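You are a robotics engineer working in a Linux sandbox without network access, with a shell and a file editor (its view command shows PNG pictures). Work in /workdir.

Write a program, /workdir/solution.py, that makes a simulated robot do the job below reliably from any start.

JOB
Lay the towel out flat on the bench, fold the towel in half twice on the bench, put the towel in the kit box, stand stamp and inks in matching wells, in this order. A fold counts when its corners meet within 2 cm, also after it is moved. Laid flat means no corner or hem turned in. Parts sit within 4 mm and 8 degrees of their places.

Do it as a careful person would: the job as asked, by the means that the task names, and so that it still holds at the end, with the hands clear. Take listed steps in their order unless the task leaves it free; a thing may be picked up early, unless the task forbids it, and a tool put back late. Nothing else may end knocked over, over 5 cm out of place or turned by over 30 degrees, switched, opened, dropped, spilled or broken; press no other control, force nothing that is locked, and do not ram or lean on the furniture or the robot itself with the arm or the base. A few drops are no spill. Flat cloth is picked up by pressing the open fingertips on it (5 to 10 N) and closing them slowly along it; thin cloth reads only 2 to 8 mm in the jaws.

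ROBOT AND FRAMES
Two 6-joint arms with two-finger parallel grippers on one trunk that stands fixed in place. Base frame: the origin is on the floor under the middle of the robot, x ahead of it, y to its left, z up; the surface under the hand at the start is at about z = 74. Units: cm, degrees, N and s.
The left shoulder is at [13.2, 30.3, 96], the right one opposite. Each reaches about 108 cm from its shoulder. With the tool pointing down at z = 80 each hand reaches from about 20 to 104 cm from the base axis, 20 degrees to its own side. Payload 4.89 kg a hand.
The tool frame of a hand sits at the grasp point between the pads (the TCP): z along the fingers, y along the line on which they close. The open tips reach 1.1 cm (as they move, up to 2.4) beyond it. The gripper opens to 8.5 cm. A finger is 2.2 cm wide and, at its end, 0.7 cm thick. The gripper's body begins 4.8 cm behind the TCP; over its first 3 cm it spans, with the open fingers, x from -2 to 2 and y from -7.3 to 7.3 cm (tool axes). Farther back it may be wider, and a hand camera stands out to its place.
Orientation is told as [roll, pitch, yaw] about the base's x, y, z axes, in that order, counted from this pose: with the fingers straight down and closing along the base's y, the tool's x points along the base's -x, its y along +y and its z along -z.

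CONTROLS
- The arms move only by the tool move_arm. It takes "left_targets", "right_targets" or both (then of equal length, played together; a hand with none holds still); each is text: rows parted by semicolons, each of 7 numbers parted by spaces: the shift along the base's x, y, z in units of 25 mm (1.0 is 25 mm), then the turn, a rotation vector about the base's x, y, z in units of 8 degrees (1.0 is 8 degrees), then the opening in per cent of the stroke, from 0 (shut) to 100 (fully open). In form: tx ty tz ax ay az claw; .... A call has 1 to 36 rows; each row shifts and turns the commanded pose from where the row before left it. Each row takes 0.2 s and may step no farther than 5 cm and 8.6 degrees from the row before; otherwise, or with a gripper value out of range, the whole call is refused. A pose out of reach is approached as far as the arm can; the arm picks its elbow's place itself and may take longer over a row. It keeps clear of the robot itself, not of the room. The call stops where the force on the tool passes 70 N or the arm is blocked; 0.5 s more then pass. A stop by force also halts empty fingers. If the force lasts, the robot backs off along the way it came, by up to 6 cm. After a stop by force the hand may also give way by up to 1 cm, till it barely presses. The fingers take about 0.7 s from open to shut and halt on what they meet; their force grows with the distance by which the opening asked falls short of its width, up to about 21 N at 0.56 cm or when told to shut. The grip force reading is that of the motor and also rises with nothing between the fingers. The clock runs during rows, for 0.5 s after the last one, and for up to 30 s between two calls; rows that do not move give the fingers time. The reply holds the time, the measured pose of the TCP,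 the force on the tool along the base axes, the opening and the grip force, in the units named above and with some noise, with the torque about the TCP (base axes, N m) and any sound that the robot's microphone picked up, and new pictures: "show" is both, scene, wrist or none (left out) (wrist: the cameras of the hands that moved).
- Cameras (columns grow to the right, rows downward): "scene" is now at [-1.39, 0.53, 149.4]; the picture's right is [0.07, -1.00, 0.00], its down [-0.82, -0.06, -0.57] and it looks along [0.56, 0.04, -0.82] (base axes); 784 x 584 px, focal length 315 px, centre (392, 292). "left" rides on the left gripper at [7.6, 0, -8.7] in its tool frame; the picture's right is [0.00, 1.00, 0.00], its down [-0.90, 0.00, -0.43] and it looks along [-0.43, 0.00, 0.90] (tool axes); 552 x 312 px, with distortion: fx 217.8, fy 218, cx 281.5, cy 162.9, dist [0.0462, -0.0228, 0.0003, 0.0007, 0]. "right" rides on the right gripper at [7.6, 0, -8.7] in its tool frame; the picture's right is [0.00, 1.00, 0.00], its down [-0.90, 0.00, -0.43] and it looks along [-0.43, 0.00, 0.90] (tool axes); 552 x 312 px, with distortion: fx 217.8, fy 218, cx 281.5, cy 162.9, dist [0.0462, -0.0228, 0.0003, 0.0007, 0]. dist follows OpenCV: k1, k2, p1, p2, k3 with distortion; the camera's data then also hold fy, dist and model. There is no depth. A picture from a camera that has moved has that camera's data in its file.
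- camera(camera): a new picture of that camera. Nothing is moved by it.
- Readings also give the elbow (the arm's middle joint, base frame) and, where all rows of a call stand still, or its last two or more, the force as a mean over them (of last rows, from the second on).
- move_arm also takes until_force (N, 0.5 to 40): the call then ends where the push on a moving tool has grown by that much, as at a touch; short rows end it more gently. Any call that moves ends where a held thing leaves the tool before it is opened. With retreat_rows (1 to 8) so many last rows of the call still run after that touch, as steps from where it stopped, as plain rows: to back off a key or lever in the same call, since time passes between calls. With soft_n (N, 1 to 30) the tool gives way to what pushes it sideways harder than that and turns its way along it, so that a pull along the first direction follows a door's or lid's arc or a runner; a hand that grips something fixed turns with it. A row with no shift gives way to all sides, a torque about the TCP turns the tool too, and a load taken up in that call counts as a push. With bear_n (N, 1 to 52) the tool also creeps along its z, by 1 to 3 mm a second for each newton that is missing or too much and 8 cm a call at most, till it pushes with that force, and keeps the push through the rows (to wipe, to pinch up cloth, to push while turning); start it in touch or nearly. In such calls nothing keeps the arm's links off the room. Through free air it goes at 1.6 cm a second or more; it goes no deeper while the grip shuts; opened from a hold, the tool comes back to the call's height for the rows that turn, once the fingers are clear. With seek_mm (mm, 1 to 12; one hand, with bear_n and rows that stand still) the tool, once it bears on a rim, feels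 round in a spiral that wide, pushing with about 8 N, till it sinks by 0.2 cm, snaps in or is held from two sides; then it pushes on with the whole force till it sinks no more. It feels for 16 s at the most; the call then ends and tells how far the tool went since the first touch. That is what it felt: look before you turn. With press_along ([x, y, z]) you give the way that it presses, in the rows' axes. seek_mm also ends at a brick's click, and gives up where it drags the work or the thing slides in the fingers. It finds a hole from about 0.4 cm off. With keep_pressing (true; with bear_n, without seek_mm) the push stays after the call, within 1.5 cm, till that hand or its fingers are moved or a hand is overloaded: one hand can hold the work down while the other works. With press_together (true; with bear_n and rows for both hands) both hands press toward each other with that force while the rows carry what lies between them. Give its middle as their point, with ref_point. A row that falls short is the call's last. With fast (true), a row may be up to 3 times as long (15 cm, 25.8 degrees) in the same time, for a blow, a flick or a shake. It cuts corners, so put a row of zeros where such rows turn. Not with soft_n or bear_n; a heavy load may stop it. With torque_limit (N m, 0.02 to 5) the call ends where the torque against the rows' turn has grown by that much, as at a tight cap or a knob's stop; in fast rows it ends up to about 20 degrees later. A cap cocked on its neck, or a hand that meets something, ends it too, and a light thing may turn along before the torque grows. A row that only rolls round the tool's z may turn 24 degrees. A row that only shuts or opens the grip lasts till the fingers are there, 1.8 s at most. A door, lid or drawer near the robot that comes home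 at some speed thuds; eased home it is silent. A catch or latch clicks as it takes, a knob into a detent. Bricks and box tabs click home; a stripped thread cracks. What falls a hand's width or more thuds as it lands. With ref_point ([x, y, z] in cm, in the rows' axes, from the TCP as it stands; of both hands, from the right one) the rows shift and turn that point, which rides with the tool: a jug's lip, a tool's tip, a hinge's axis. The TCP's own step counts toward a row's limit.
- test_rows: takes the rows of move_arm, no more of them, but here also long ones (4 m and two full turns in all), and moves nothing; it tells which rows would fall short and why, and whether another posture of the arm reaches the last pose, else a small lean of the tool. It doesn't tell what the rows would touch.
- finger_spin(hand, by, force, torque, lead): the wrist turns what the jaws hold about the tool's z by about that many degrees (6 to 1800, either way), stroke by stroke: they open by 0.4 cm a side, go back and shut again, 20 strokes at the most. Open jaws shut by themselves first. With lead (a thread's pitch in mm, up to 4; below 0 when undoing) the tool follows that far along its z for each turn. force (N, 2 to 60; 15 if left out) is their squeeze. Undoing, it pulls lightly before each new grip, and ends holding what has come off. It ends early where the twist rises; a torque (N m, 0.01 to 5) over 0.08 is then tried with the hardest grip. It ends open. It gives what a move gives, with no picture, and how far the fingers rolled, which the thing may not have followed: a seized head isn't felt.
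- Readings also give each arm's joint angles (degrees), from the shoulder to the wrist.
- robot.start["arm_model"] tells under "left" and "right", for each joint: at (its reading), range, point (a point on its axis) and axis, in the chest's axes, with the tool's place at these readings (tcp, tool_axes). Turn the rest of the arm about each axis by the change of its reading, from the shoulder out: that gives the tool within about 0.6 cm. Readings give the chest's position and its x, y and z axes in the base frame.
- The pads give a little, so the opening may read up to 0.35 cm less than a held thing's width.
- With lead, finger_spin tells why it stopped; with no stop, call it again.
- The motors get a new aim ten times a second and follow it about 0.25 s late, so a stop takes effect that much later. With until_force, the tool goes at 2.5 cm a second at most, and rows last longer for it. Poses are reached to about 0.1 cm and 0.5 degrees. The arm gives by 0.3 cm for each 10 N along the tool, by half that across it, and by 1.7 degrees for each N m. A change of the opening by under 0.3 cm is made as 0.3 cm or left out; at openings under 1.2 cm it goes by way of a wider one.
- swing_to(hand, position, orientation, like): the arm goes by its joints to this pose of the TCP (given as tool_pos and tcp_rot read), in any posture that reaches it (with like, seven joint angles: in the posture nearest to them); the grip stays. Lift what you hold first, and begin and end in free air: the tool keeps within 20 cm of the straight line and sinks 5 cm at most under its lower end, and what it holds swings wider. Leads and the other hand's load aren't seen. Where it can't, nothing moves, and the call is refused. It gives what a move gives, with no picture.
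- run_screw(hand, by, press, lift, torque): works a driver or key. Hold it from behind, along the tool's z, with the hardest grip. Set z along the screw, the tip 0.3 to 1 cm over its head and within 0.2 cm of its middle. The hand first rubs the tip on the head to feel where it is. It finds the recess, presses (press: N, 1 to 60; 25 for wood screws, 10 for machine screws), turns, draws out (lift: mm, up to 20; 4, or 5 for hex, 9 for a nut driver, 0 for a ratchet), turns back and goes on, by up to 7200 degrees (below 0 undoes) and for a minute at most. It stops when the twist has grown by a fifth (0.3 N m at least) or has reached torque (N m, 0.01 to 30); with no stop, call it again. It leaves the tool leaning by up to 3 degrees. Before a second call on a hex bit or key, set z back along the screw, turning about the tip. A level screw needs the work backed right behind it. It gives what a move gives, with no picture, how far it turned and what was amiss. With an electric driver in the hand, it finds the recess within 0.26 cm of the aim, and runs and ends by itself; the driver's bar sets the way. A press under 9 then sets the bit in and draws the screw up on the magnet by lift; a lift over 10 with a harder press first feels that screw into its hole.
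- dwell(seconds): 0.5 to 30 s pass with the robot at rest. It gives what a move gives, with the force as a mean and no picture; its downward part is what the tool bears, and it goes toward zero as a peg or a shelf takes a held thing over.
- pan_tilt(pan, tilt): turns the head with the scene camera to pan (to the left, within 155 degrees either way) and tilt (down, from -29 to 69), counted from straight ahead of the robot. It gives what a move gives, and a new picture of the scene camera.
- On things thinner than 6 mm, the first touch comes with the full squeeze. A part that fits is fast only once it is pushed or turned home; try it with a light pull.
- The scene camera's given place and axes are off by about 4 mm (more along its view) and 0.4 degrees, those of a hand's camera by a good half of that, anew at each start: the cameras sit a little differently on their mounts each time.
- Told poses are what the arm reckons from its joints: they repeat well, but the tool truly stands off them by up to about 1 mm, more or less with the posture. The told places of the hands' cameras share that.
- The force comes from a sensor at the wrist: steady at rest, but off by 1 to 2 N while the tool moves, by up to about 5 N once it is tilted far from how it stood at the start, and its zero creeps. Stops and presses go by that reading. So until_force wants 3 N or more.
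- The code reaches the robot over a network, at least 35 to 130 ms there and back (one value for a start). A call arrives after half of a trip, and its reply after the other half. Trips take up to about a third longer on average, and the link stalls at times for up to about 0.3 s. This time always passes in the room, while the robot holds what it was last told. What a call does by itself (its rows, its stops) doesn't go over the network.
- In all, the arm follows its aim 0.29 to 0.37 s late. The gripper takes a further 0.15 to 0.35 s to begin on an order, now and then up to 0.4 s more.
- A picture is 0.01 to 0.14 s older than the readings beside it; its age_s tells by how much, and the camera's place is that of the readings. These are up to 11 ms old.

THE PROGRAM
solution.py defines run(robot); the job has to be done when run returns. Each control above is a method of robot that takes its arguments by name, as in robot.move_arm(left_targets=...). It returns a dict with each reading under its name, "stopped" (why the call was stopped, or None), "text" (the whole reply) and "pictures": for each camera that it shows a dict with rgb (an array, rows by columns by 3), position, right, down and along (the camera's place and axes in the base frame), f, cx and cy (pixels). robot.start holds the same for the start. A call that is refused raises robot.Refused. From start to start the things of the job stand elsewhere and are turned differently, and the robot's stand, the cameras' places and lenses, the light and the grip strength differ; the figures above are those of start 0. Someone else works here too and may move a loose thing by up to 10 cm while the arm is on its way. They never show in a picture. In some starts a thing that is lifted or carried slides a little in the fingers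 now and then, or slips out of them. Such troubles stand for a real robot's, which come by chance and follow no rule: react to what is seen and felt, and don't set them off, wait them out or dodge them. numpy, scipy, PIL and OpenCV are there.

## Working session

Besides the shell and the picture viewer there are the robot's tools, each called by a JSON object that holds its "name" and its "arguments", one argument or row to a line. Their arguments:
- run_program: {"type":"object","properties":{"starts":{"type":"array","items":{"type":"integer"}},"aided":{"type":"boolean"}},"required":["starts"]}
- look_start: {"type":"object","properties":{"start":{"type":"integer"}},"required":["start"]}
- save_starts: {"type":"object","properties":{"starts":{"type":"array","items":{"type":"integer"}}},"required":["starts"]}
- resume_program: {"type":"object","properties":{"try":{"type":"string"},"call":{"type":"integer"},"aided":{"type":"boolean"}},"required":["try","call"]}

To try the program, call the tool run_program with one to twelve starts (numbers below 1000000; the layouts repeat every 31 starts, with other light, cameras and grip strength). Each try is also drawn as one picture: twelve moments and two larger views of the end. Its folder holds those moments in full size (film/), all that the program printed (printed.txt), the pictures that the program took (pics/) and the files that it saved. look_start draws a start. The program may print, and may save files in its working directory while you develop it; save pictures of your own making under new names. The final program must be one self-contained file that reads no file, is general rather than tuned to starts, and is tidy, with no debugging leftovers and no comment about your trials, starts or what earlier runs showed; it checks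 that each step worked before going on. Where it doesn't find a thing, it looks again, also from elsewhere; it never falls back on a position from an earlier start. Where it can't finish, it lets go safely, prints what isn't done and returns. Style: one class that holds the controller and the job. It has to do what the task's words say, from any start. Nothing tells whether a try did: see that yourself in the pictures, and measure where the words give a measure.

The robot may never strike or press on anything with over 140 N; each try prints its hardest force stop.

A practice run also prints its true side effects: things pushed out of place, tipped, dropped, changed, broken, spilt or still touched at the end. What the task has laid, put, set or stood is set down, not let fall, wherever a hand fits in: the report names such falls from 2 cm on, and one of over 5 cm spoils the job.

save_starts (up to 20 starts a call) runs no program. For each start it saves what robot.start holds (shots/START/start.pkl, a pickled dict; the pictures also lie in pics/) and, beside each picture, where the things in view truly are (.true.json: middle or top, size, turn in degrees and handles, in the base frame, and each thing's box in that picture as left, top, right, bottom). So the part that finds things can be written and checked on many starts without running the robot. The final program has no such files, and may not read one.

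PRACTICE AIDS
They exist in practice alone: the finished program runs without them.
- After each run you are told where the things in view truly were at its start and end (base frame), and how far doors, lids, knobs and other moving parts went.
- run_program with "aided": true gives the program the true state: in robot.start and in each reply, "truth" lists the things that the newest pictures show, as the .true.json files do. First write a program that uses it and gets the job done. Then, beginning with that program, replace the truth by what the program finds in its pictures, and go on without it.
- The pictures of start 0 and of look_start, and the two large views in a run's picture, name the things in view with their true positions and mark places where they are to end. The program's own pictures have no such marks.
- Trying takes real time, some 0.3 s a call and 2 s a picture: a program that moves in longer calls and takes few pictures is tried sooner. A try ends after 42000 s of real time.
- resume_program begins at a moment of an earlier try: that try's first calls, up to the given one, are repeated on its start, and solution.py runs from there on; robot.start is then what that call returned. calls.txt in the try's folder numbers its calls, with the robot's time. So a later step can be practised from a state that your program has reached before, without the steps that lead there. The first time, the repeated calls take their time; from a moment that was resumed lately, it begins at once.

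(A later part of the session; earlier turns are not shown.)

```bash
cd /workdir; cat > dev/byc2.py <<'E'
# corner flaws in scans by corner index: byc2.py RUNPREFIX...
import sys,glob,re; sys.path.insert(0,'dev'); from t5 import *
rows=[]
for pre in sys.argv[1:]:
  for run in sorted(glob.glob('runs/'+pre+'*')):
    R={r[0]:r for r in recs(run)}; L=open(run+'/log.txt').read().split('\n'); K=lambda n:np.array(R[n][3]['towel']['own_corners'])
    s=[l for l in L if '@site' in l]
    ang=np.radians(float(s[0].split()[-1])); A=np.array([[np.cos(ang),np.sin(ang),0],[-np.sin(ang),np.cos(ang),0],[0,0,1]])
    for i,l in enumerate(L):
        if not l.startswith('>> CORN'): continue
        w=l.split(); n=int(w[3]); o=eval(w[4]); k=K(n); k=(k-k.mean(0))@A.T
        if R[n][3]['towel']['lies_open']<0.9: continue
        for rank,d in enumerate([(1,1),(-1,1),(-1,-1),(1,-1)]):
            rows.append((w[2]=='scan',rank in(1,2),(k[:,:2]@d).argmax()%2,*o[rank]))
X=np.array(rows)
for sc in(0,1):
  for near in(0,1):
    for odd in(0,1):
        x=X[(X[:,0]==sc)&(X[:,1]==near)&(X[:,2]==odd)]
        print(['find','scan'][sc],['far ','near'][near],['even','odd '][odd],len(x),'off',np.histogram(np.hypot(x[:,3],x[:,4]),[0,.6,1.2,2,3,4.5,99])[0],'z',np.histogram(x[:,5],[-9,.2,.6,1.2,2,9])[0])
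E
python3 dev/byc2.py 039 040 041; cat dev/x2.py; cat dev/seq.py dev/pp.py dev/cz.py
```

```text
find far  even 83 off [22 39 16  2  2  2] z [43 20 10  9  1]
find far  odd  83 off [24 25 14 12  6  2] z [54 17  8  4  0]
find near even 83 off [29 28 14  8  1  3] z [38 13 14 15  3]
find near odd  83 off [ 7 26 33  9  4  4] z [26  9 32 16  0]
scan far  even 51 off [15 26  6  2  2  0] z [25 10  5 11  0]
scan far  odd  51 off [19 13  9  6  3  1] z [33 12  5  1  0]
scan near even 51 off [21 13  5 12  0  0] z [29  4 13  3  2]
scan near odd  51 off [ 2 22 22  4  0  1] z [ 9  7 29  6  0]

def fold_hem(j,shape,inset,bite):
    corners=j.corners_of(shape); options={}
    for hand,c in corners[NEAR].items():
        point=c.point-inset*c.aside; point=shape.outline[np.linalg.norm(shape.outline-point,axis=1).argmin()]
        options[hand]=[SimpleNamespace(hand=hand,pose=p,out=c.ahead,bite=bite,cost=np.hypot(*p[4:6])/10+abs(j.posture(hand,p).twist)/90+SIDE[hand]*p[3]/180)
            for p in j.stances(hand,point-(bite-.8)/2*c.ahead,c.ahead,1.0,bite+.8)]
    grips=j.cheapest(options,bite+.8)
    if grips is None: raise RuntimeError('no hem grips')
    j.pinch(grips,LAYER)
    if min(map(j.width,HANDS))<FIRM: raise RuntimeError('hem missed')
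    st={h:j.pose(h) for h in HANDS}; goals=corners[FAR]; A=j.unit(goals['left'].ahead+goals['right'].ahead)
    j.carry({h:[j.shifted(st[h],a*A,BENCH_Z+z) for a,z in((-2,7),(-5,13),(3.5,12.5))] for h in HANDS},step=2.0)
    for h in HANDS: j.picture(h)
    K=np.array(j.truth['towel']['own_corners'])[:,:2] if j.truth else np.array([g.point-11.6*A for g in goals.values()])
    B={h:K[np.linalg.norm(K-g.point+6*A,axis=1).argmin()] for h,g in goals.items()}
    left=j.unit(B['left']-B['right']); A=-j.leftward(left); span=j.gap(*st.values()); paths={}; edges=[]
    for h in HANDS:
        hem=(B['left']+B['right'])/2+SIDE[h]*span/2*left+.3*A
        last=j.laying_pose(h,hem-(bite-.4)*A,BENCH_Z+1.4,st[h][3],A)
        paths[h]=[j.at(last[:2]-5.3*A,BENCH_Z+10,last[3],last[4:6]*.7),j.at(last[:2]-1.8*A,BENCH_Z+5.5,last[3],last[4:6]),last]
        edges.append(SimpleNamespace(point=hem,out=A))
    j.carry(paths,step=1.5,ease=3); log('>> last',*[j.pose(h) for h in HANDS])
    j.release(dict.fromkeys(HANDS,A),draw=5.5)
    j.towel_near=(B['left']+B['right'])/2-8.6*A
    return edges
def drags(j,shape,ds):
    c=j.corners_of(shape)[NEAR]; P={h:c[h].point-8*c[h].aside-10*c[h].ahead for h in HANDS}; A=-c['left'].ahead
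    stands=j.cheapest({h:list(j.pressings(h,[P[h],P[h]-9*A])) for h in HANDS},0.0)
    j.hover(stands,1.2)
    for d in ds:
        j.play({h:j.pose(h)+np.outer([0,1,1],[*(d*A),0,0,0,0]) for h in HANDS},[5,int(abs(d)*2)+2,1],bear_n=3,press_along=[0,0,-1]); gaps(j,'drag%g'%d); j.tw()
    j.lift(HANDS,7)
@guarded
def run(j):
    j.survey(); log('>> @site',j.site.centre,j.site.angle)
    for k in range(6):
        j.phase=''; shape=j.lay_flat(); inset=(6.45,8.6,10.75)[(k+int(j.site.centre[0]))%3]; log('>> FLAT',j.n,round(j.state['time']),'inset',inset)
        try:
            j.phase='f1'; edges=fold_hem(j,shape,inset,4.8)
            shape=j.find_towel(); j.lay_out(edges,2); shape=j.find_towel()
            drags(j,shape,(-4.3,4.3,-9)); shape=j.find_towel()
            j.phase=''; j.laid=[]; g=j.plan_pair(j.corners_of(shape)[FAR],NEAR)
            if g: j.spread(g)
        except RuntimeError as e:
            log('>> ERR',j.n,str(e)[:100]); j.phase=''; j.put_down()
class Late(Exception): pass
_ft=Dev.find_towel
def _limited(self,*a):
    if self.state['time']>(600 if self.phase else 480): raise Late()
    return _ft(self,*a)
Dev.find_towel=_limited
Dev.limit=650
def _so(self,shape,tolerance):
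    if not self.well_placed(shape) and self.slide(shape): shape=self.find_towel()
    fl=[f for f in self.flaws_of(shape) if f.size>1.7]
    if fl: self.scoop(fl,1,2); shape=self.find_towel()
    return shape,self.lies_open(shape) and all(f.size<2.3 for f in self.flaws_of(shape))
Dev.smooth_out=_so
# seq.py RUN first last : sheet of top views with the action that followed
import sys,glob,re,cv2,numpy as np
T=[]
for spec in sys.argv[1:]:
    run,a,b=(spec.split(':')+['0','9999'])[:3] if spec.count(':')==0 else spec.split(':')
    acts={}; n=None
    for l in open(f'runs/{run}/log.txt'):
        w=l.split()
        if l.startswith('>> SEEN'): n=int(w[2]); acts[n]=[]
        elif n and l.startswith('>> pinch'):
            acts[n].append(' '.join(f'{h}{x} d{np.linalg.norm(np.array(v.split(),float)):.0f}' for h,x,v in re.findall(r'([lr]) w ([\d.]+) c\d \[([^\]]*)\]',l)))
        elif n and l.startswith('>>') and w[1] not in('GAP','BOX','w','CORN','scan','SCOOP','spread'): acts[n].append(' '.join(x for x in w[1:] if x not in('done','at') and not x.isdigit())[:36])
    for n in acts:
        if int(a)<=n<=int(b):
            im=cv2.resize(cv2.imread(f'runs/{run}/v{n:03d}.png')[20:-20],(250,222),interpolation=cv2.INTER_AREA)
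            for i,s in enumerate([f'{run[9:]}/{n}']+acts[n][:4]): cv2.putText(im,s,(2,11+12*i),0,.4,(0,0,0) if i else (0,0,255))
            T.append(im)
c=7; T+=[T[0]*0]*(-len(T)%c); cv2.imwrite('tmp/a.png',np.vstack([np.hstack(T[i:i+c]) for i in range(0,len(T),c)]))
# pp.py TAG RUN... : the hand pictures taken just before each GAP line with that tag
import sys,glob,re,cv2,numpy as np
T=[]
for run in [r for a in sys.argv[2:] for r in sorted(glob.glob('runs/'+a))]:
    L=open(run+'/log.txt').read().split('\n'); pics=sorted(p for p in glob.glob(run+'/pics/*.png') if '/000_' not in p and 'scene' not in p)
    cams=[i for i,l in enumerate(L) if re.match(r'\d+ t\d+ r\d+ \S* ?(left|right) ',l)]
    for i,l in enumerate(L):
        if re.match('>> GAP ('+sys.argv[1]+')',l):
            for k,c in enumerate(cams):
                if i-3<c<i and all(x in cams for x in range(c,i)):
                    im=cv2.imread(pics[k])[40:,60:-60]; cv2.putText(im,run[14:]+l[6:18],(3,14),0,.5,(0,0,255)); T.append(im)
c=4; T+=[T[0]*0]*(-len(T)%c); cv2.imwrite('tmp/a.png',np.vstack([np.hstack(T[i:i+c]) for i in range(0,len(T),c)]))
# close views of true corners in hand pictures: cz.py run:call ...  (each: all camera calls within the 5 calls before)
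import sys; sys.path.insert(0,'dev')
from off import *
T=[]
for spec in sys.argv[1:]:
    run,n,hand=spec.split(':'); n=int(n)
    R=recs('/workdir/runs/'+run)
    for r in R:
        if r[1]=='camera' and n-2<r[0]<=n:
            j,p=replay(run,r[0])
            if j.file.split('_')[-1][0]!=hand: continue
            K=np.array(j.truth['towel']['own_corners']); k=K[np.linalg.norm(K[:,:2]-p.position[:2],axis=1).argmin()]
            u,v=j.project(p,k); s=218/np.linalg.norm(k-p.position); z=22/s
            M=np.float32([[z,0,125-z*u],[0,z,125-z*v]]); im=cv2.warpAffine(np.clip(p.rgb,0,255),M,(250,250),flags=cv2.INTER_CUBIC)
            im=np.clip((im-im.mean())*1.8+150,0,255).astype(np.uint8)[...,::-1].copy()
            cv2.circle(im,(125,125),2,(255,0,255)); cv2.putText(im,f'{run[9:]}/{r[0]} z{k[2]-74.1:.1f}',(3,12),0,.45,(0,0,255)); T.append(im)
sheet(T,7)
```

```bash
cd /workdir; cat src/30_survey.py | sed -n 1,200p; cat > tmp/feas.py <<'E'
import sys; sys.path.insert(0,'dev')
from off import *
for s in LAY:
    j=job(s); o=[]
    for side in (NEAR,FAR):
        opt={}
        for h in HANDS:
            p=j.on_site(side*(17.2-1.8),SIDE[h]*22.3); out=side*j.site.ahead
            opt[h]=[SimpleNamespace(pose=q,cost=np.hypot(*q[4:6])/10+abs(j.posture(h,q).twist)/200) for q in j.stances(h,p,out,1.2,5.2)]
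        g=j.cheapest(opt,5.2)
        o.append(str([(round(x.pose[3]),round(np.hypot(*x.pose[4:6]))) for x in g.values()]) if g else 'NONE '+str([len(v) for v in opt.values()]))
    print(s,j.site.centre,j.site.angle,*o)
E
python3 tmp/feas.py
```

```text
    # ------------------------------------------------------------------ the bench

    def survey(self):
        self.bench = self.map_room()
        self.towel_near = self.bench.towel
        self.find_kit(self.bench.kit)
        self.mark_obstacles()
        self.site = self.choose_site()

    def map_room(self):
        """Map the bench with all cameras, from more places until it shows the towel and the kit."""
        pictures = {camera: [self.picture(camera)] for camera in (*HANDS, "scene")}
        for ahead, spread, pan in ((60.0, 0.0, 25.0), (66.0, 12.0, -25.0), (52.0, -8.0, 50.0)):
            places = {hand: (ahead, self.robot.start[hand + "_tool_pos"][1] + 6) for hand in HANDS}
            places["left"] += np.array([0, spread])
            self.travel({hand: self.at(places[hand], BENCH_Z + 42, -70 * SIDE[hand])
                         for hand in HANDS}, opening=STROKE)
            reply = self.call("pan_tilt", pan=pan, tilt=48.0)
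            pictures["scene"].append(self.prepared("scene", reply["pictures"]["scene"]))
            for hand in HANDS:
                pictures[hand].append(self.picture(hand))
                self.calibrate(hand, pictures[hand])
            bench = self.map_bench(sum(pictures.values(), []))
            if bench.towel is not None and bench.kit is not None:
                return bench
        raise RuntimeError("the towel or the kit is nowhere to be seen")

    def map_bench(self, pictures):
        """Join pictures into a top view: the bench top, the towel, the kit and other things."""
        grid = self.grid(ROOM, 0.5, BENCH_Z)
        seen, cold, vivid, inked = (np.zeros(grid.points.shape[:2]) for _ in range(4))
        for picture in pictures:
            rgb, valid = self.sample(picture, grid.points)
            rgb = cv2.GaussianBlur(rgb, (0, 0), 0.7)
            warmth = self.warmth(rgb)
            seen += valid
            cold += valid & (warmth < WOOD_WARMTH - 0.18)
            vivid += valid & (warmth > WOOD_WARMTH + 0.35)
            inked += valid & (np.maximum(self.ink_strength(rgb, "red"),
                                         self.ink_strength(rgb, "green")) > 0)
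        wooden = self.largest(self.tidied((seen > 0) & (cold <= 0.25 * seen), 7))
        edges = self.edges_of(grid, wooden)
        inside = np.min([grid.points[..., 0] - ROOM[0] - 5,
                         *(edge - grid.points[..., :2] @ way for way, edge in edges)], axis=0)
        heap = self.largest(self.tidied((inside > 1.5) & (cold > 0.6 * seen), 2))
        kit = (inked > 0) & (inside > 1.5)
        return SimpleNamespace(
            grid=grid, inside=inside, back=edges[0][0], depth=edges[0][1],
            clutter=self.tidied((vivid > 0.5 * seen) & (inside > 1.5), 2),
            towel=grid.points[heap][:, :2].mean(axis=0) if heap.sum() > 250 else None,
            kit=np.median(grid.points[kit][:, :2], axis=0) if kit.sum() > 40 else None)

    def edges_of(self, grid, wooden):
        """Outward way and distance of each edge of the wooden top, the far one first."""
        if not wooden.any():
            raise RuntimeError("the bench is nowhere to be seen")
        points = grid.points[..., :2]
        rim = points[wooden & ~ndimage.binary_erosion(wooden)]
        rim = rim[(rim[:, 0] < ROOM[1] - 2) & (rim[:, 1] > ROOM[2] + 2)]

        def crowding(angle):
            counts = [np.bincount((rim @ self.toward(angle + turn) + 300).astype(int))
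                      for turn in (0, 90)]
            return sum((count ** 2).sum() for count in counts)

        angle, edges = max(np.arange(-45, 45, 0.5), key=crowding), []
        for turn in (0, 90, 180, 270):
            way = self.toward(angle + turn)
            counts, bins = np.histogram(points[wooden] @ way, np.arange(-200.25, 200, 0.5))
            counts = ndimage.uniform_filter1d(counts.astype(float), 3)
            edge = bins[1:][counts > 0.3 * np.percentile(counts[counts > 1], 75)].max()
            edges.append((way, edge + 1.2 * min(way[0], 0)))
        return edges

    def round_things(self, picture, grid, ink, radius, hollow):
        """Middles of an ink's rings (hollow) or caps that a picture shows on a level plane."""
        rgb, valid = self.sample(picture, grid.points)
        strength = cv2.GaussianBlur(self.ink_strength(rgb, ink), (0, 0), 0.08 / grid.cell)
        mask = ((strength > 0) & valid).astype(np.float32)
        reach = int((radius + 0.7) / grid.cell)
        distance = grid.cell * np.hypot(*np.mgrid[-reach:reach + 1, -reach:reach + 1])
        filled = (distance < radius - 0.1) & (distance > (radius - 0.55) * hollow - 0.01)
        around = (distance > radius + 0.25) & (distance < radius + 0.7)
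        core = distance < 1.3
        kernel = filled / filled.sum() - 0.6 * around / around.sum() - hollow * core / core.sum()
        match = cv2.filter2D(mask, -1, kernel.astype(np.float32), borderType=cv2.BORDER_CONSTANT)
        match = cv2.GaussianBlur(match, (0, 0), 0.1 / grid.cell)
        best = np.unravel_index(match.argmax(), match.shape)
        return grid.points[best][:2] if match[best] > (0.45 if hollow else 0.62) else None

    def box_in(self, picture, near):
        """The kit box, placed by its rings or the pots in them; None unless three show."""
        low, high = (self.grid_around(near, 28, 0.1, z) for z in (WELL_Z, TRAY_Z + POT_HEIGHT - 0.4))
        rings = {rank: self.round_things(picture, high, ink, CAP_RADIUS, False) if ink in self.done
                 else self.round_things(picture, low, ink, RING_RADIUS, True)
                 for rank, ink in enumerate(INKS)}
        rings = {rank: ring for rank, ring in rings.items() if ring is not None}
        if len(rings) < 3:
            return None
        slope, first = np.polyfit(list(rings), list(rings.values()), 1)
        if (abs(np.linalg.norm(slope) - WELL_PITCH) > 0.3
                or any(self.gap(first + rank * slope, ring) > 0.4 for rank, ring in rings.items())):
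            return None
        along = -self.unit(slope)
        across = self.leftward(along)
        middle = first + 1.5 * slope
        wells = {ink: middle + (1.5 - rank) * WELL_PITCH * along for rank, ink in enumerate(INKS)}
        wells["stamp"] = wells["red"] + STAMP_PITCH * along
        centre = wells["yellow"] + 0.2 * along + 10.9 * across
        return SimpleNamespace(along=along, across=across, wells=wells, centre=centre,
                               bay=centre + 3.3 * across)

    def views_over(self, near):
        """Pictures of the bench round a point, by the right hand from one place after another."""
        for aside, distance, yaw in (((0, 0), 40, 90), ((0, -10), 50, 90), ((-6, 4), 46, 45),
                                     ((6, 10), 54, 90)):
            self.travel({"right": self.viewpoint("right", near + aside, distance, [yaw])})
            yield self.picture("right")

    def find_kit(self, near):
        """Place the box and the pots; the stamp is first looked for amid the pots."""
        for picture in self.views_over(near):
            self.box = self.box or self.box_in(picture, near)
            grid = self.grid_around(near, 32, 0.1, TRAY_Z + POT_HEIGHT)
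            for ink in INKS:
                cap = self.round_things(picture, grid, ink, CAP_RADIUS, False)
                if cap is not None:
                    self.parts.setdefault(ink, cap)
            if self.box and len(self.parts) == len(INKS):
                self.parts["stamp"] = np.median(list(self.parts.values()), axis=0)
                return
        raise RuntimeError("the kit box or a pot was not found")

    def find_box(self):
        near = self.box.wells["yellow"]
        for picture in self.views_over(near):
            box = self.box_in(picture, near)
            if box:
                self.box = box
                return
        raise RuntimeError("the kit box was not found")

    def depth_in_box(self, points):
        axes = np.column_stack([self.box.along, self.box.across])
        return BOX_HALF - np.abs((points[..., :2] - self.box.centre) @ axes).max(axis=-1)

    def depth_in_bay(self, points):
        axes = np.column_stack([self.box.along, self.box.across])
        return (BAY_HALVES - np.abs((points[..., :2] - self.box.bay) @ axes)).min(axis=-1)

    def mark_obstacles(self):
        """Add to the map how far each cell is from the box, the tray and other things."""
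        points = self.bench.grid.points[..., :2]
        taken = self.bench.clutter | (self.depth_in_box(points) > 0)
        pots = np.array(list(self.parts.values()))
        axes = np.linalg.svd(pots - pots.mean(axis=0))[2].T
        taken |= ((points @ axes > (pots @ axes).min(axis=0) - [2.8, 3.5])
                  & (points @ axes < (pots @ axes).max(axis=0) + [2.8, 3.5])).all(axis=2)
        self.bench.clear = self.bench.grid.cell * (ndimage.distance_transform_edt(~taken)
                                                   - ndimage.distance_transform_edt(taken))

    def clearance(self, points):
        return self.read(self.bench.grid, self.bench.clear, points)

    def on_bench(self, points):
        return self.read(self.bench.grid, self.bench.inside, points)

    def elbow_room(self, points):
        """How far a fingertip on the bench is from other things, or from slipping off its edge."""
        return np.minimum(self.clearance(points), self.on_bench(points) + 1.2)

    def choose_site(self):
        """The free part of the bench where both hands get at the spread towel best."""
        centres = self.bench.grid.points[::2, ::2, :2].reshape(-1, 2)
        centres = centres[np.minimum(self.clearance(centres), self.on_bench(centres)) > 16]
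        if not len(centres):
            raise RuntimeError("there is no room to spread the towel")
        best = None
        for angle in range(-45, 46, 5):
            ahead, left = self.toward(angle), self.toward(angle + 90)
            outline = centres[:, None] + RIM * [TOWEL_LONG, TOWEL_SHORT] @ [left, ahead]
            margins = [self.clearance(outline).min(axis=1) - 1.5,
                       self.on_bench(outline).min(axis=1) - 3.5,
                       self.bench.depth - (outline @ self.bench.back).max(axis=1) - 7.0]
            for hand in HANDS:
                side = centres + SIDE[hand] * (TOWEL_LONG / 2 - 1) * left
                near, far = (side + way * (TOWEL_SHORT / 2 - 1) * ahead for way in (-1, 1))
                x, y = (near - self.arms[hand].base[:2]).T
                margins += [self.clearance(near) - 4.0, 31 + 29 * SIDE[hand] * np.arctan2(y, x)]
                margins += [0.6 * (103.0 - np.linalg.norm(corner - self.arms[hand].base[:2], axis=1))
                            for corner in (near, far)]
            score = -np.exp(-0.6 * np.array(margins)).sum(axis=0) - 1e-4 * abs(angle)
            if best is None or score.max() > best.score:
                best = SimpleNamespace(score=score.max(), centre=centres[score.argmax()],
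                                       ahead=ahead, left=left, angle=float(angle))
        return best

    def on_site(self, ahead, left):
        return self.site.centre + ahead * self.site.ahead + left * self.site.left

0 [82.  5.] 0.0 [(-90, 1), (90, 1)] NONE [0, 0]
1 [66. 20.] 0.0 [(90, 1), (90, 1)] [(90, 1), (90, 1)]
2 [82.  1.] 0.0 [(-90, 1), (90, 1)] NONE [0, 0]
3 [66. 29.] 0.0 [(90, 1), (90, 1)] [(90, 1), (90, 1)]
4 [70. 34.] 0.0 [(90, 1), (90, 1)] [(90, 1), (90, 24)]
5 [79. 15.] 0.0 [(90, 1), (90, 1)] [(90, 1), (90, 34)]
6 [70. 25.] 0.0 [(90, 1), (90, 1)] [(90, 1), (90, 10)]
7 [66. 25.] 0.0 [(90, 1), (90, 1)] [(90, 1), (90, 1)]
8 [72. 21.] -15.0 [(75, 1), (75, 1)] [(75, 1), (75, 1)]
9 [75. 20.] 0.0 [(90, 1), (90, 1)] [(90, 1), (90, 16)]
11 [77.  5.] 0.0 [(-90, 1), (90, 1)] [(-90, 1), (90, 1)]
12 [76. 24.] 0.0 [(90, 1), (90, 1)] [(90, 1), (90, 32)]
15 [79. 25.] 0.0 [(90, 1), (90, 1)] NONE [10, 0]
16 [87.  7.] 0.0 [(90, 1), (90, 1)] NONE [0, 0]
17 [84. 28.] -5.0 [(85, 1), (85, 1)] NONE [0, 0]
18 [87.  4.] 0.0 [(-90, 1), (90, 1)] NONE [0, 0]
22 [78. 52.] -30.0 [(60, 1), (60, 12)] [(60, 34), (60, 26)]
25 [65. 10.] 0.0 [(90, 1), (90, 1)] [(90, 1), (90, 1)]
26 [77. 26.] -15.0 [(75, 1), (75, 1)] [(75, 10), (75, 1)]
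29 [70. -5.] 0.0 [(-90, 1), (90, 1)] [(-90, 1), (90, 1)]
```

```bash
cd /workdir; python3 - <<'E'
s=open('dev/x.py').read(); open('dev/x.py','w').write(s[:s.index('\n_go=')])
E
cat > dev/x3.py <<'E'

def KK(j): return np.array(j.truth['towel']['own_corners'])
def row_grips(j,tips,bite,inset):
    left=j.unit(tips['left']-tips['right']); out=j.leftward(left); options={}
    for hand in HANDS:
        point=tips[hand]-inset*SIDE[hand]*left
        options[hand]=[SimpleNamespace(hand=hand,pose=p,out=out,bite=bite,cost=np.hypot(*p[4:6])/10+abs(j.posture(hand,p).twist)/400+SIDE[hand]*p[3]/180)
            for p in j.stances(hand,point-(bite-.8)/2*out,out,1.2,bite+.8)]
    grips=j.cheapest(options,bite+.8)
    if grips is None: raise RuntimeError('no hem grips')
    j.pinch(grips,LAYER)
    if min(map(j.width,HANDS))<FIRM: raise RuntimeError('hem missed')
    return grips
def rel(j,tag,idx,P):
    K=KK(j); A=np.array([[*-j.site.ahead,0],[*j.site.left,0],[0,0,1]])
    if 'S' in tag: A[0]*=-1
    log('>> REL',tag,j.n,*[f"{h[0]} c{idx[h]} T{r1(A@(K[idx[h]]-[*P[h],74.1])*[1,SIDE[h],1])} B{r1(A@(K[3-idx[h]]-[*P[h],74.1])*[1,SIDE[h],1])}".replace(', ',',') for h in HANDS],'top',round(j.truth['towel']['top_z']-74,1))
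def open_out(j,out,opening=6.0):
    rows={}
    for h in HANDS:
        w=np.pad(np.linspace(0,opening,6),(0,2),'edge'); sh=np.concatenate([[0],w[:-1]])/2
        rows[h]=j.rows_along(h,j.pose(h)+np.outer(sh,[*out,0,0,0,0])); rows[h][:,6]=100*w[1:]/STROKE; j.opening[h]=opening
    j.send(rows)
def cycle(j,tips,kind,short=8.6,bite=4.5,inset=1.3):
    grips=row_grips(j,tips,bite,inset); st={h:j.pose(h) for h in HANDS}
    idx={h:int(np.linalg.norm(KK(j)-st[h][:3],axis=1).argmin()) for h in HANDS}
    span=min(j.gap(*st.values())+1,TOWEL_LONG-2*inset-.2); turn=j.wrap(j.heading(-j.site.ahead)-j.heading(grips['left'].out))
    def path(*stops): return {h:[j.at(j.on_site(a,SIDE[h]*span/2),BENCH_Z+z,st[h][3]+turn) for a,z in stops] for h in HANDS}
    H=-13; L=TOWEL_SHORT-4.3; top=PAD_SHORT-4.3-short/2; out=-j.site.ahead
    if kind=='T':
        j.carry(path((H,20),(H-3,L+1.5)),step=3.0,ease=5)
        j.carry(path((H-2.5,L),(H+L-top+3,top-1.5)),step=2.0,ease=3)
    else:
        out=-out; j.carry(path((-15,7),(-19,top+1.5),(-10-short/2,top-.5)),step=2.0)
    for h in HANDS: j.picture(h)
    B={h:KK(j)[3-idx[h],:2] for h in HANDS}; aim={}; paths={}
    for h in HANDS:
        p=j.pose(h); aim[h]=p[:2]+((B[h]-p[:2])@out-short)*out+SIDE[h]*inset*j.site.left
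        goal=aim[h]-SIDE[h]*inset*j.site.left-4.3*out
        last=j.at(goal,BENCH_Z+.6,p[3],6*out) if kind=='T' else j.laying_pose(h,goal+.3*out,BENCH_Z+1.3,p[3],out)
        paths[h]=[j.at(last[:2]-.36*top*out,BENCH_Z+.74*top,last[3],last[4:6]*.8),j.at(last[:2]-.12*top*out,BENCH_Z+.45*top,last[3],last[4:6]),j.shifted(last,z=BENCH_Z+2),last]
    rel(j,kind+'.mid',idx,aim)
    j.carry(paths,step=1.5,ease=3); rel(j,kind+'.hold',idx,aim)
    if kind=='T':
        for h in HANDS: j.picture(h)
        open_out(j,out); rel(j,'T.open',idx,aim); j.lift(HANDS,8,opening=STROKE)
    else: j.release(dict.fromkeys(HANDS,out),draw=5.5)
    for h in HANDS: j.picture(h)
    rel(j,kind+'.end',idx,aim); j.towel_near=j.site.centre; j.find_towel()
    return {h:KK(j)[3-idx[h],:2] for h in HANDS}
@guarded
def run(j):
    j.survey(); log('>> @site',j.site.centre,j.site.angle)
    for k in range(6):
        j.phase=''; shape=j.lay_flat(); log('>> FLAT',j.n,round(j.state['time']))
        try:
            j.phase='f1'; tips={h:c.point for h,c in j.corners_of(shape)[NEAR].items()}
            if (k+int(j.site.centre[0]))%3==2: cycle(j,tips,'S')
            else:
                for _ in range(3):
                    tips=cycle(j,tips,'T')
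                    if j.gap(*tips.values())<45: break
            j.laid=[]
        except RuntimeError as e:
            log('>> ERR',j.n,str(e)[:100]); j.phase=''; j.put_down()
class Late(Exception): pass
_ft=Dev.find_towel
def _limited(self,*a):
    if self.state['time']>(450 if self.phase else 400): raise Late()
    return _ft(self,*a)
Dev.find_towel=_limited
Dev.limit=500; Dev.phase=''
def _so(self,shape,tolerance):
    if not self.well_placed(shape) and self.slide(shape): shape=self.find_towel()
    fl=[f for f in self.flaws_of(shape) if f.size>1.3]
    if fl: self.scoop(fl,1,2); shape=self.find_towel()
    return shape,self.lies_open(shape) and all(f.size<2.3 for f in self.flaws_of(shape))
Dev.smooth_out=_so
E
dev/build.sh dev/harness.py dev/x3.py; cat tmp/fake.py
```

```text
# smoke test of the motion code with a kinematic stand-in for the robot
import sys; sys.path.insert(0,'dev')
from off import *
def shp(j,c,u,L,W):
    v=j.leftward(u); K=[c+a*L/2*u+b*W/2*v for a,b in((1,1),(-1,1),(-1,-1),(1,-1))]
    o=j.evened(np.vstack([np.linspace(K[i],K[(i+1)%4],200)[:-1] for i in range(4)])); g=j.grid_around(c,40,1,74)
    return SimpleNamespace(outline=o,centre=c,area=L*W,cut=np.zeros(len(o),bool),pictures=[],grid=g,weave=np.ones((80,80),complex))
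def fake(s):
    j=job(s); j.T=0; j.low=99; j.W=0.19
    def call(control,**k):
        n=0; R={h:np.array([r.split() for r in k[h+'_targets'].split(';')],float) for h in HANDS if h+'_targets' in k}
        for h,r in R.items():
            assert len(r)<=36 and np.linalg.norm(r[:,:3],axis=1).max()<=2 and np.linalg.norm(r[:,3:6],axis=1).max()<=8.6/8,(len(r),r); n=len(r)
        for i in range(n):
            for h,r in R.items():
                j.state[h+'_tool_pos']=j.state[h+'_tool_pos']+2.5*r[i,:3]*(0.7 if 'until_force' in k else 1)
                j.state[h+'_tcp_rot']=(Rotation.from_rotvec(8*r[i,3:6],degrees=True)*Rotation.from_euler('xyz',j.state[h+'_tcp_rot'],degrees=True)).as_euler('xyz',degrees=True)
                j.state[h+'_grip_width']=max(r[i,6]*.085,j.W if 'bear_n' in k and r[0,6]>0 or j.width(h)==j.W else 0)
            rb=j.room_between({h:j.pose(h) for h in HANDS})
            if rb<min(j.low,2): import traceback; print([f.name for f in traceback.extract_stack()][-7:-2],round(rb,1),j.pose("left"),j.pose("right"))
            j.low=min(j.low,rb)
        j.T+=n*.2+.5; j.state['stopped']=None; return {'stopped':None}
    j.call=call; j.picture=lambda c:None; j.find_box=lambda:None
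    j.silhouette=lambda *a:j.shape
    j.towel_near=j.site.centre; j.park(*HANDS)
    return j
if __name__=='__main__':
  for s in map(int,sys.argv[1:]):
    j=fake(s); j.shape=shp(j,j.on_site(0,0),j.site.left,47.3,34.4); r=j.release_corners; o=[]
    def rel(hem): o.append([hem.way,*[int(j.pose(h)[4:6]@j.site.ahead*-hem.way) for h in HANDS],round((j.pose('left')[:2]-j.site.centre)@j.site.ahead,1).item()]); r(hem)
    j.release_corners=rel
    j.spread(j.best_pair(j.shape)); j.slide(shp(j,j.on_site(2,2),j.site.left,47.3,34.4))
    fl=list(j.flaws_of(j.shape))
    for f in fl: f.size=2.
    j.scoop(fl,1); sh=j.lay_flat(); st=j.same_tip
    def same(shape,tip,within=4.):
        if within>4:
            h='left' if tip.aside@j.site.left>0 else 'right'; p=j.pose(h); R=j.turn_of(p); v=R.inv().apply([*tip.point,74]-p[:3])-CAMERA_MOUNT
            al=v@[.43,0,-.9]; o.append((int(218*v[1]/al),int(218*(v@[.9,0,.43])/al)))
        return st(shape,tip,within if within==4 else 20)
    j.same_tip=same
    for side in(-1,1):
        j.shape=sh; j.W=.19; j.laid=[j.on_site(17*side,23),j.on_site(17*side,-23)]; hems=j.fold_lengthwise(sh); j.shape=shp(j,j.towel_near,j.site.left,47.3,17.2)
        j.W=.4; h=j.fold_crosswise(hems,2); j.shape=shp(j,j.towel_near,j.site.left,23.6,17.2)
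        try: j.box_towel(h,2)
        except RuntimeError as e: o.append(str(e)[10:20])
    print(s,j.site.centre,j.site.angle,round(j.T),round(j.low,1),o,j.well_placed(shp(j,j.on_site(0,1.6),j.site.left,47.3,34.4)))
```

```bash
cd /workdir; cat > tmp/fk3.py <<'E'
import sys; sys.path.insert(0,'tmp'); from fake import *
src=open('dev/x3.py').read(); log=print; r1=lambda v:np.round(v,1).tolist(); exec(src[:src.index('@guarded')])
for s in (0,1,3,4,7,9,12,16,17,22,26,29):
  for kind in 'TS':
    j=fake(s); j.shape=shp(j,j.on_site(0,0),j.site.left,47.3,34.4); log=lambda *a:None
    j.truth={'towel':{'top_z':75,'own_corners':[[*j.on_site(a,b),74.1] for a,b in((-17.2,23.6),(-17.2,-23.6),*(((-9,-23.6),(-9,23.6)) if kind=='T' else ((7,-23.6),(7,23.6))))]}}
    cycle(j,{h:c.point for h,c in j.corners_of(j.shape)[NEAR].items()},kind); print(s,kind,round(j.T),round(j.low,1))
E
python3 tmp/fk3.py
```

```text
Traceback (most recent call last):
  File "/workdir/tmp/fk3.py", line 7, in <module>
    cycle(j,{h:c.point for h,c in j.corners_of(j.shape)[NEAR].items()},kind); print(s,kind,round(j.T),round(j.low,1))
    ~~~~~^^^^^^^^^^^^^^^^^^^^^^^^^^^^^^^^^^^^^^^^^^^^^^^^^^^^^^^^^^^^^^^^^^^
  File "<string>", line 42, in cycle
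  File "<string>", line 17, in rel
AttributeError: 'KitJob' object has no attribute 'n'
```

```bash
cd /workdir; sed -i 's/j=fake(s); j.shape/j=fake(s); j.n=0; j.shape/' tmp/fk3.py; python3 tmp/fk3.py | tr '\n' ';'
```

```text
0 T 35 24.6;0 S 30 23.1;1 T 35 23.9;1 S 30 22.1;3 T 35 23.9;3 S 30 22.1;4 T 35 24.0;4 S 30 22.1;7 T 36 23.9;7 S 31 22.1;9 T 35 23.9;9 S 30 22.1;12 T 35 23.9;12 S 30 22.1;16 T 35 25.2;16 S 30 24.0;17 T 35 23.6;17 S 30 22.2;22 T 36 7.5;22 S 31 7.7;26 T 36 23.1;26 S 31 21.9;29 T 36 23.9;29 S 31 22.1;
```

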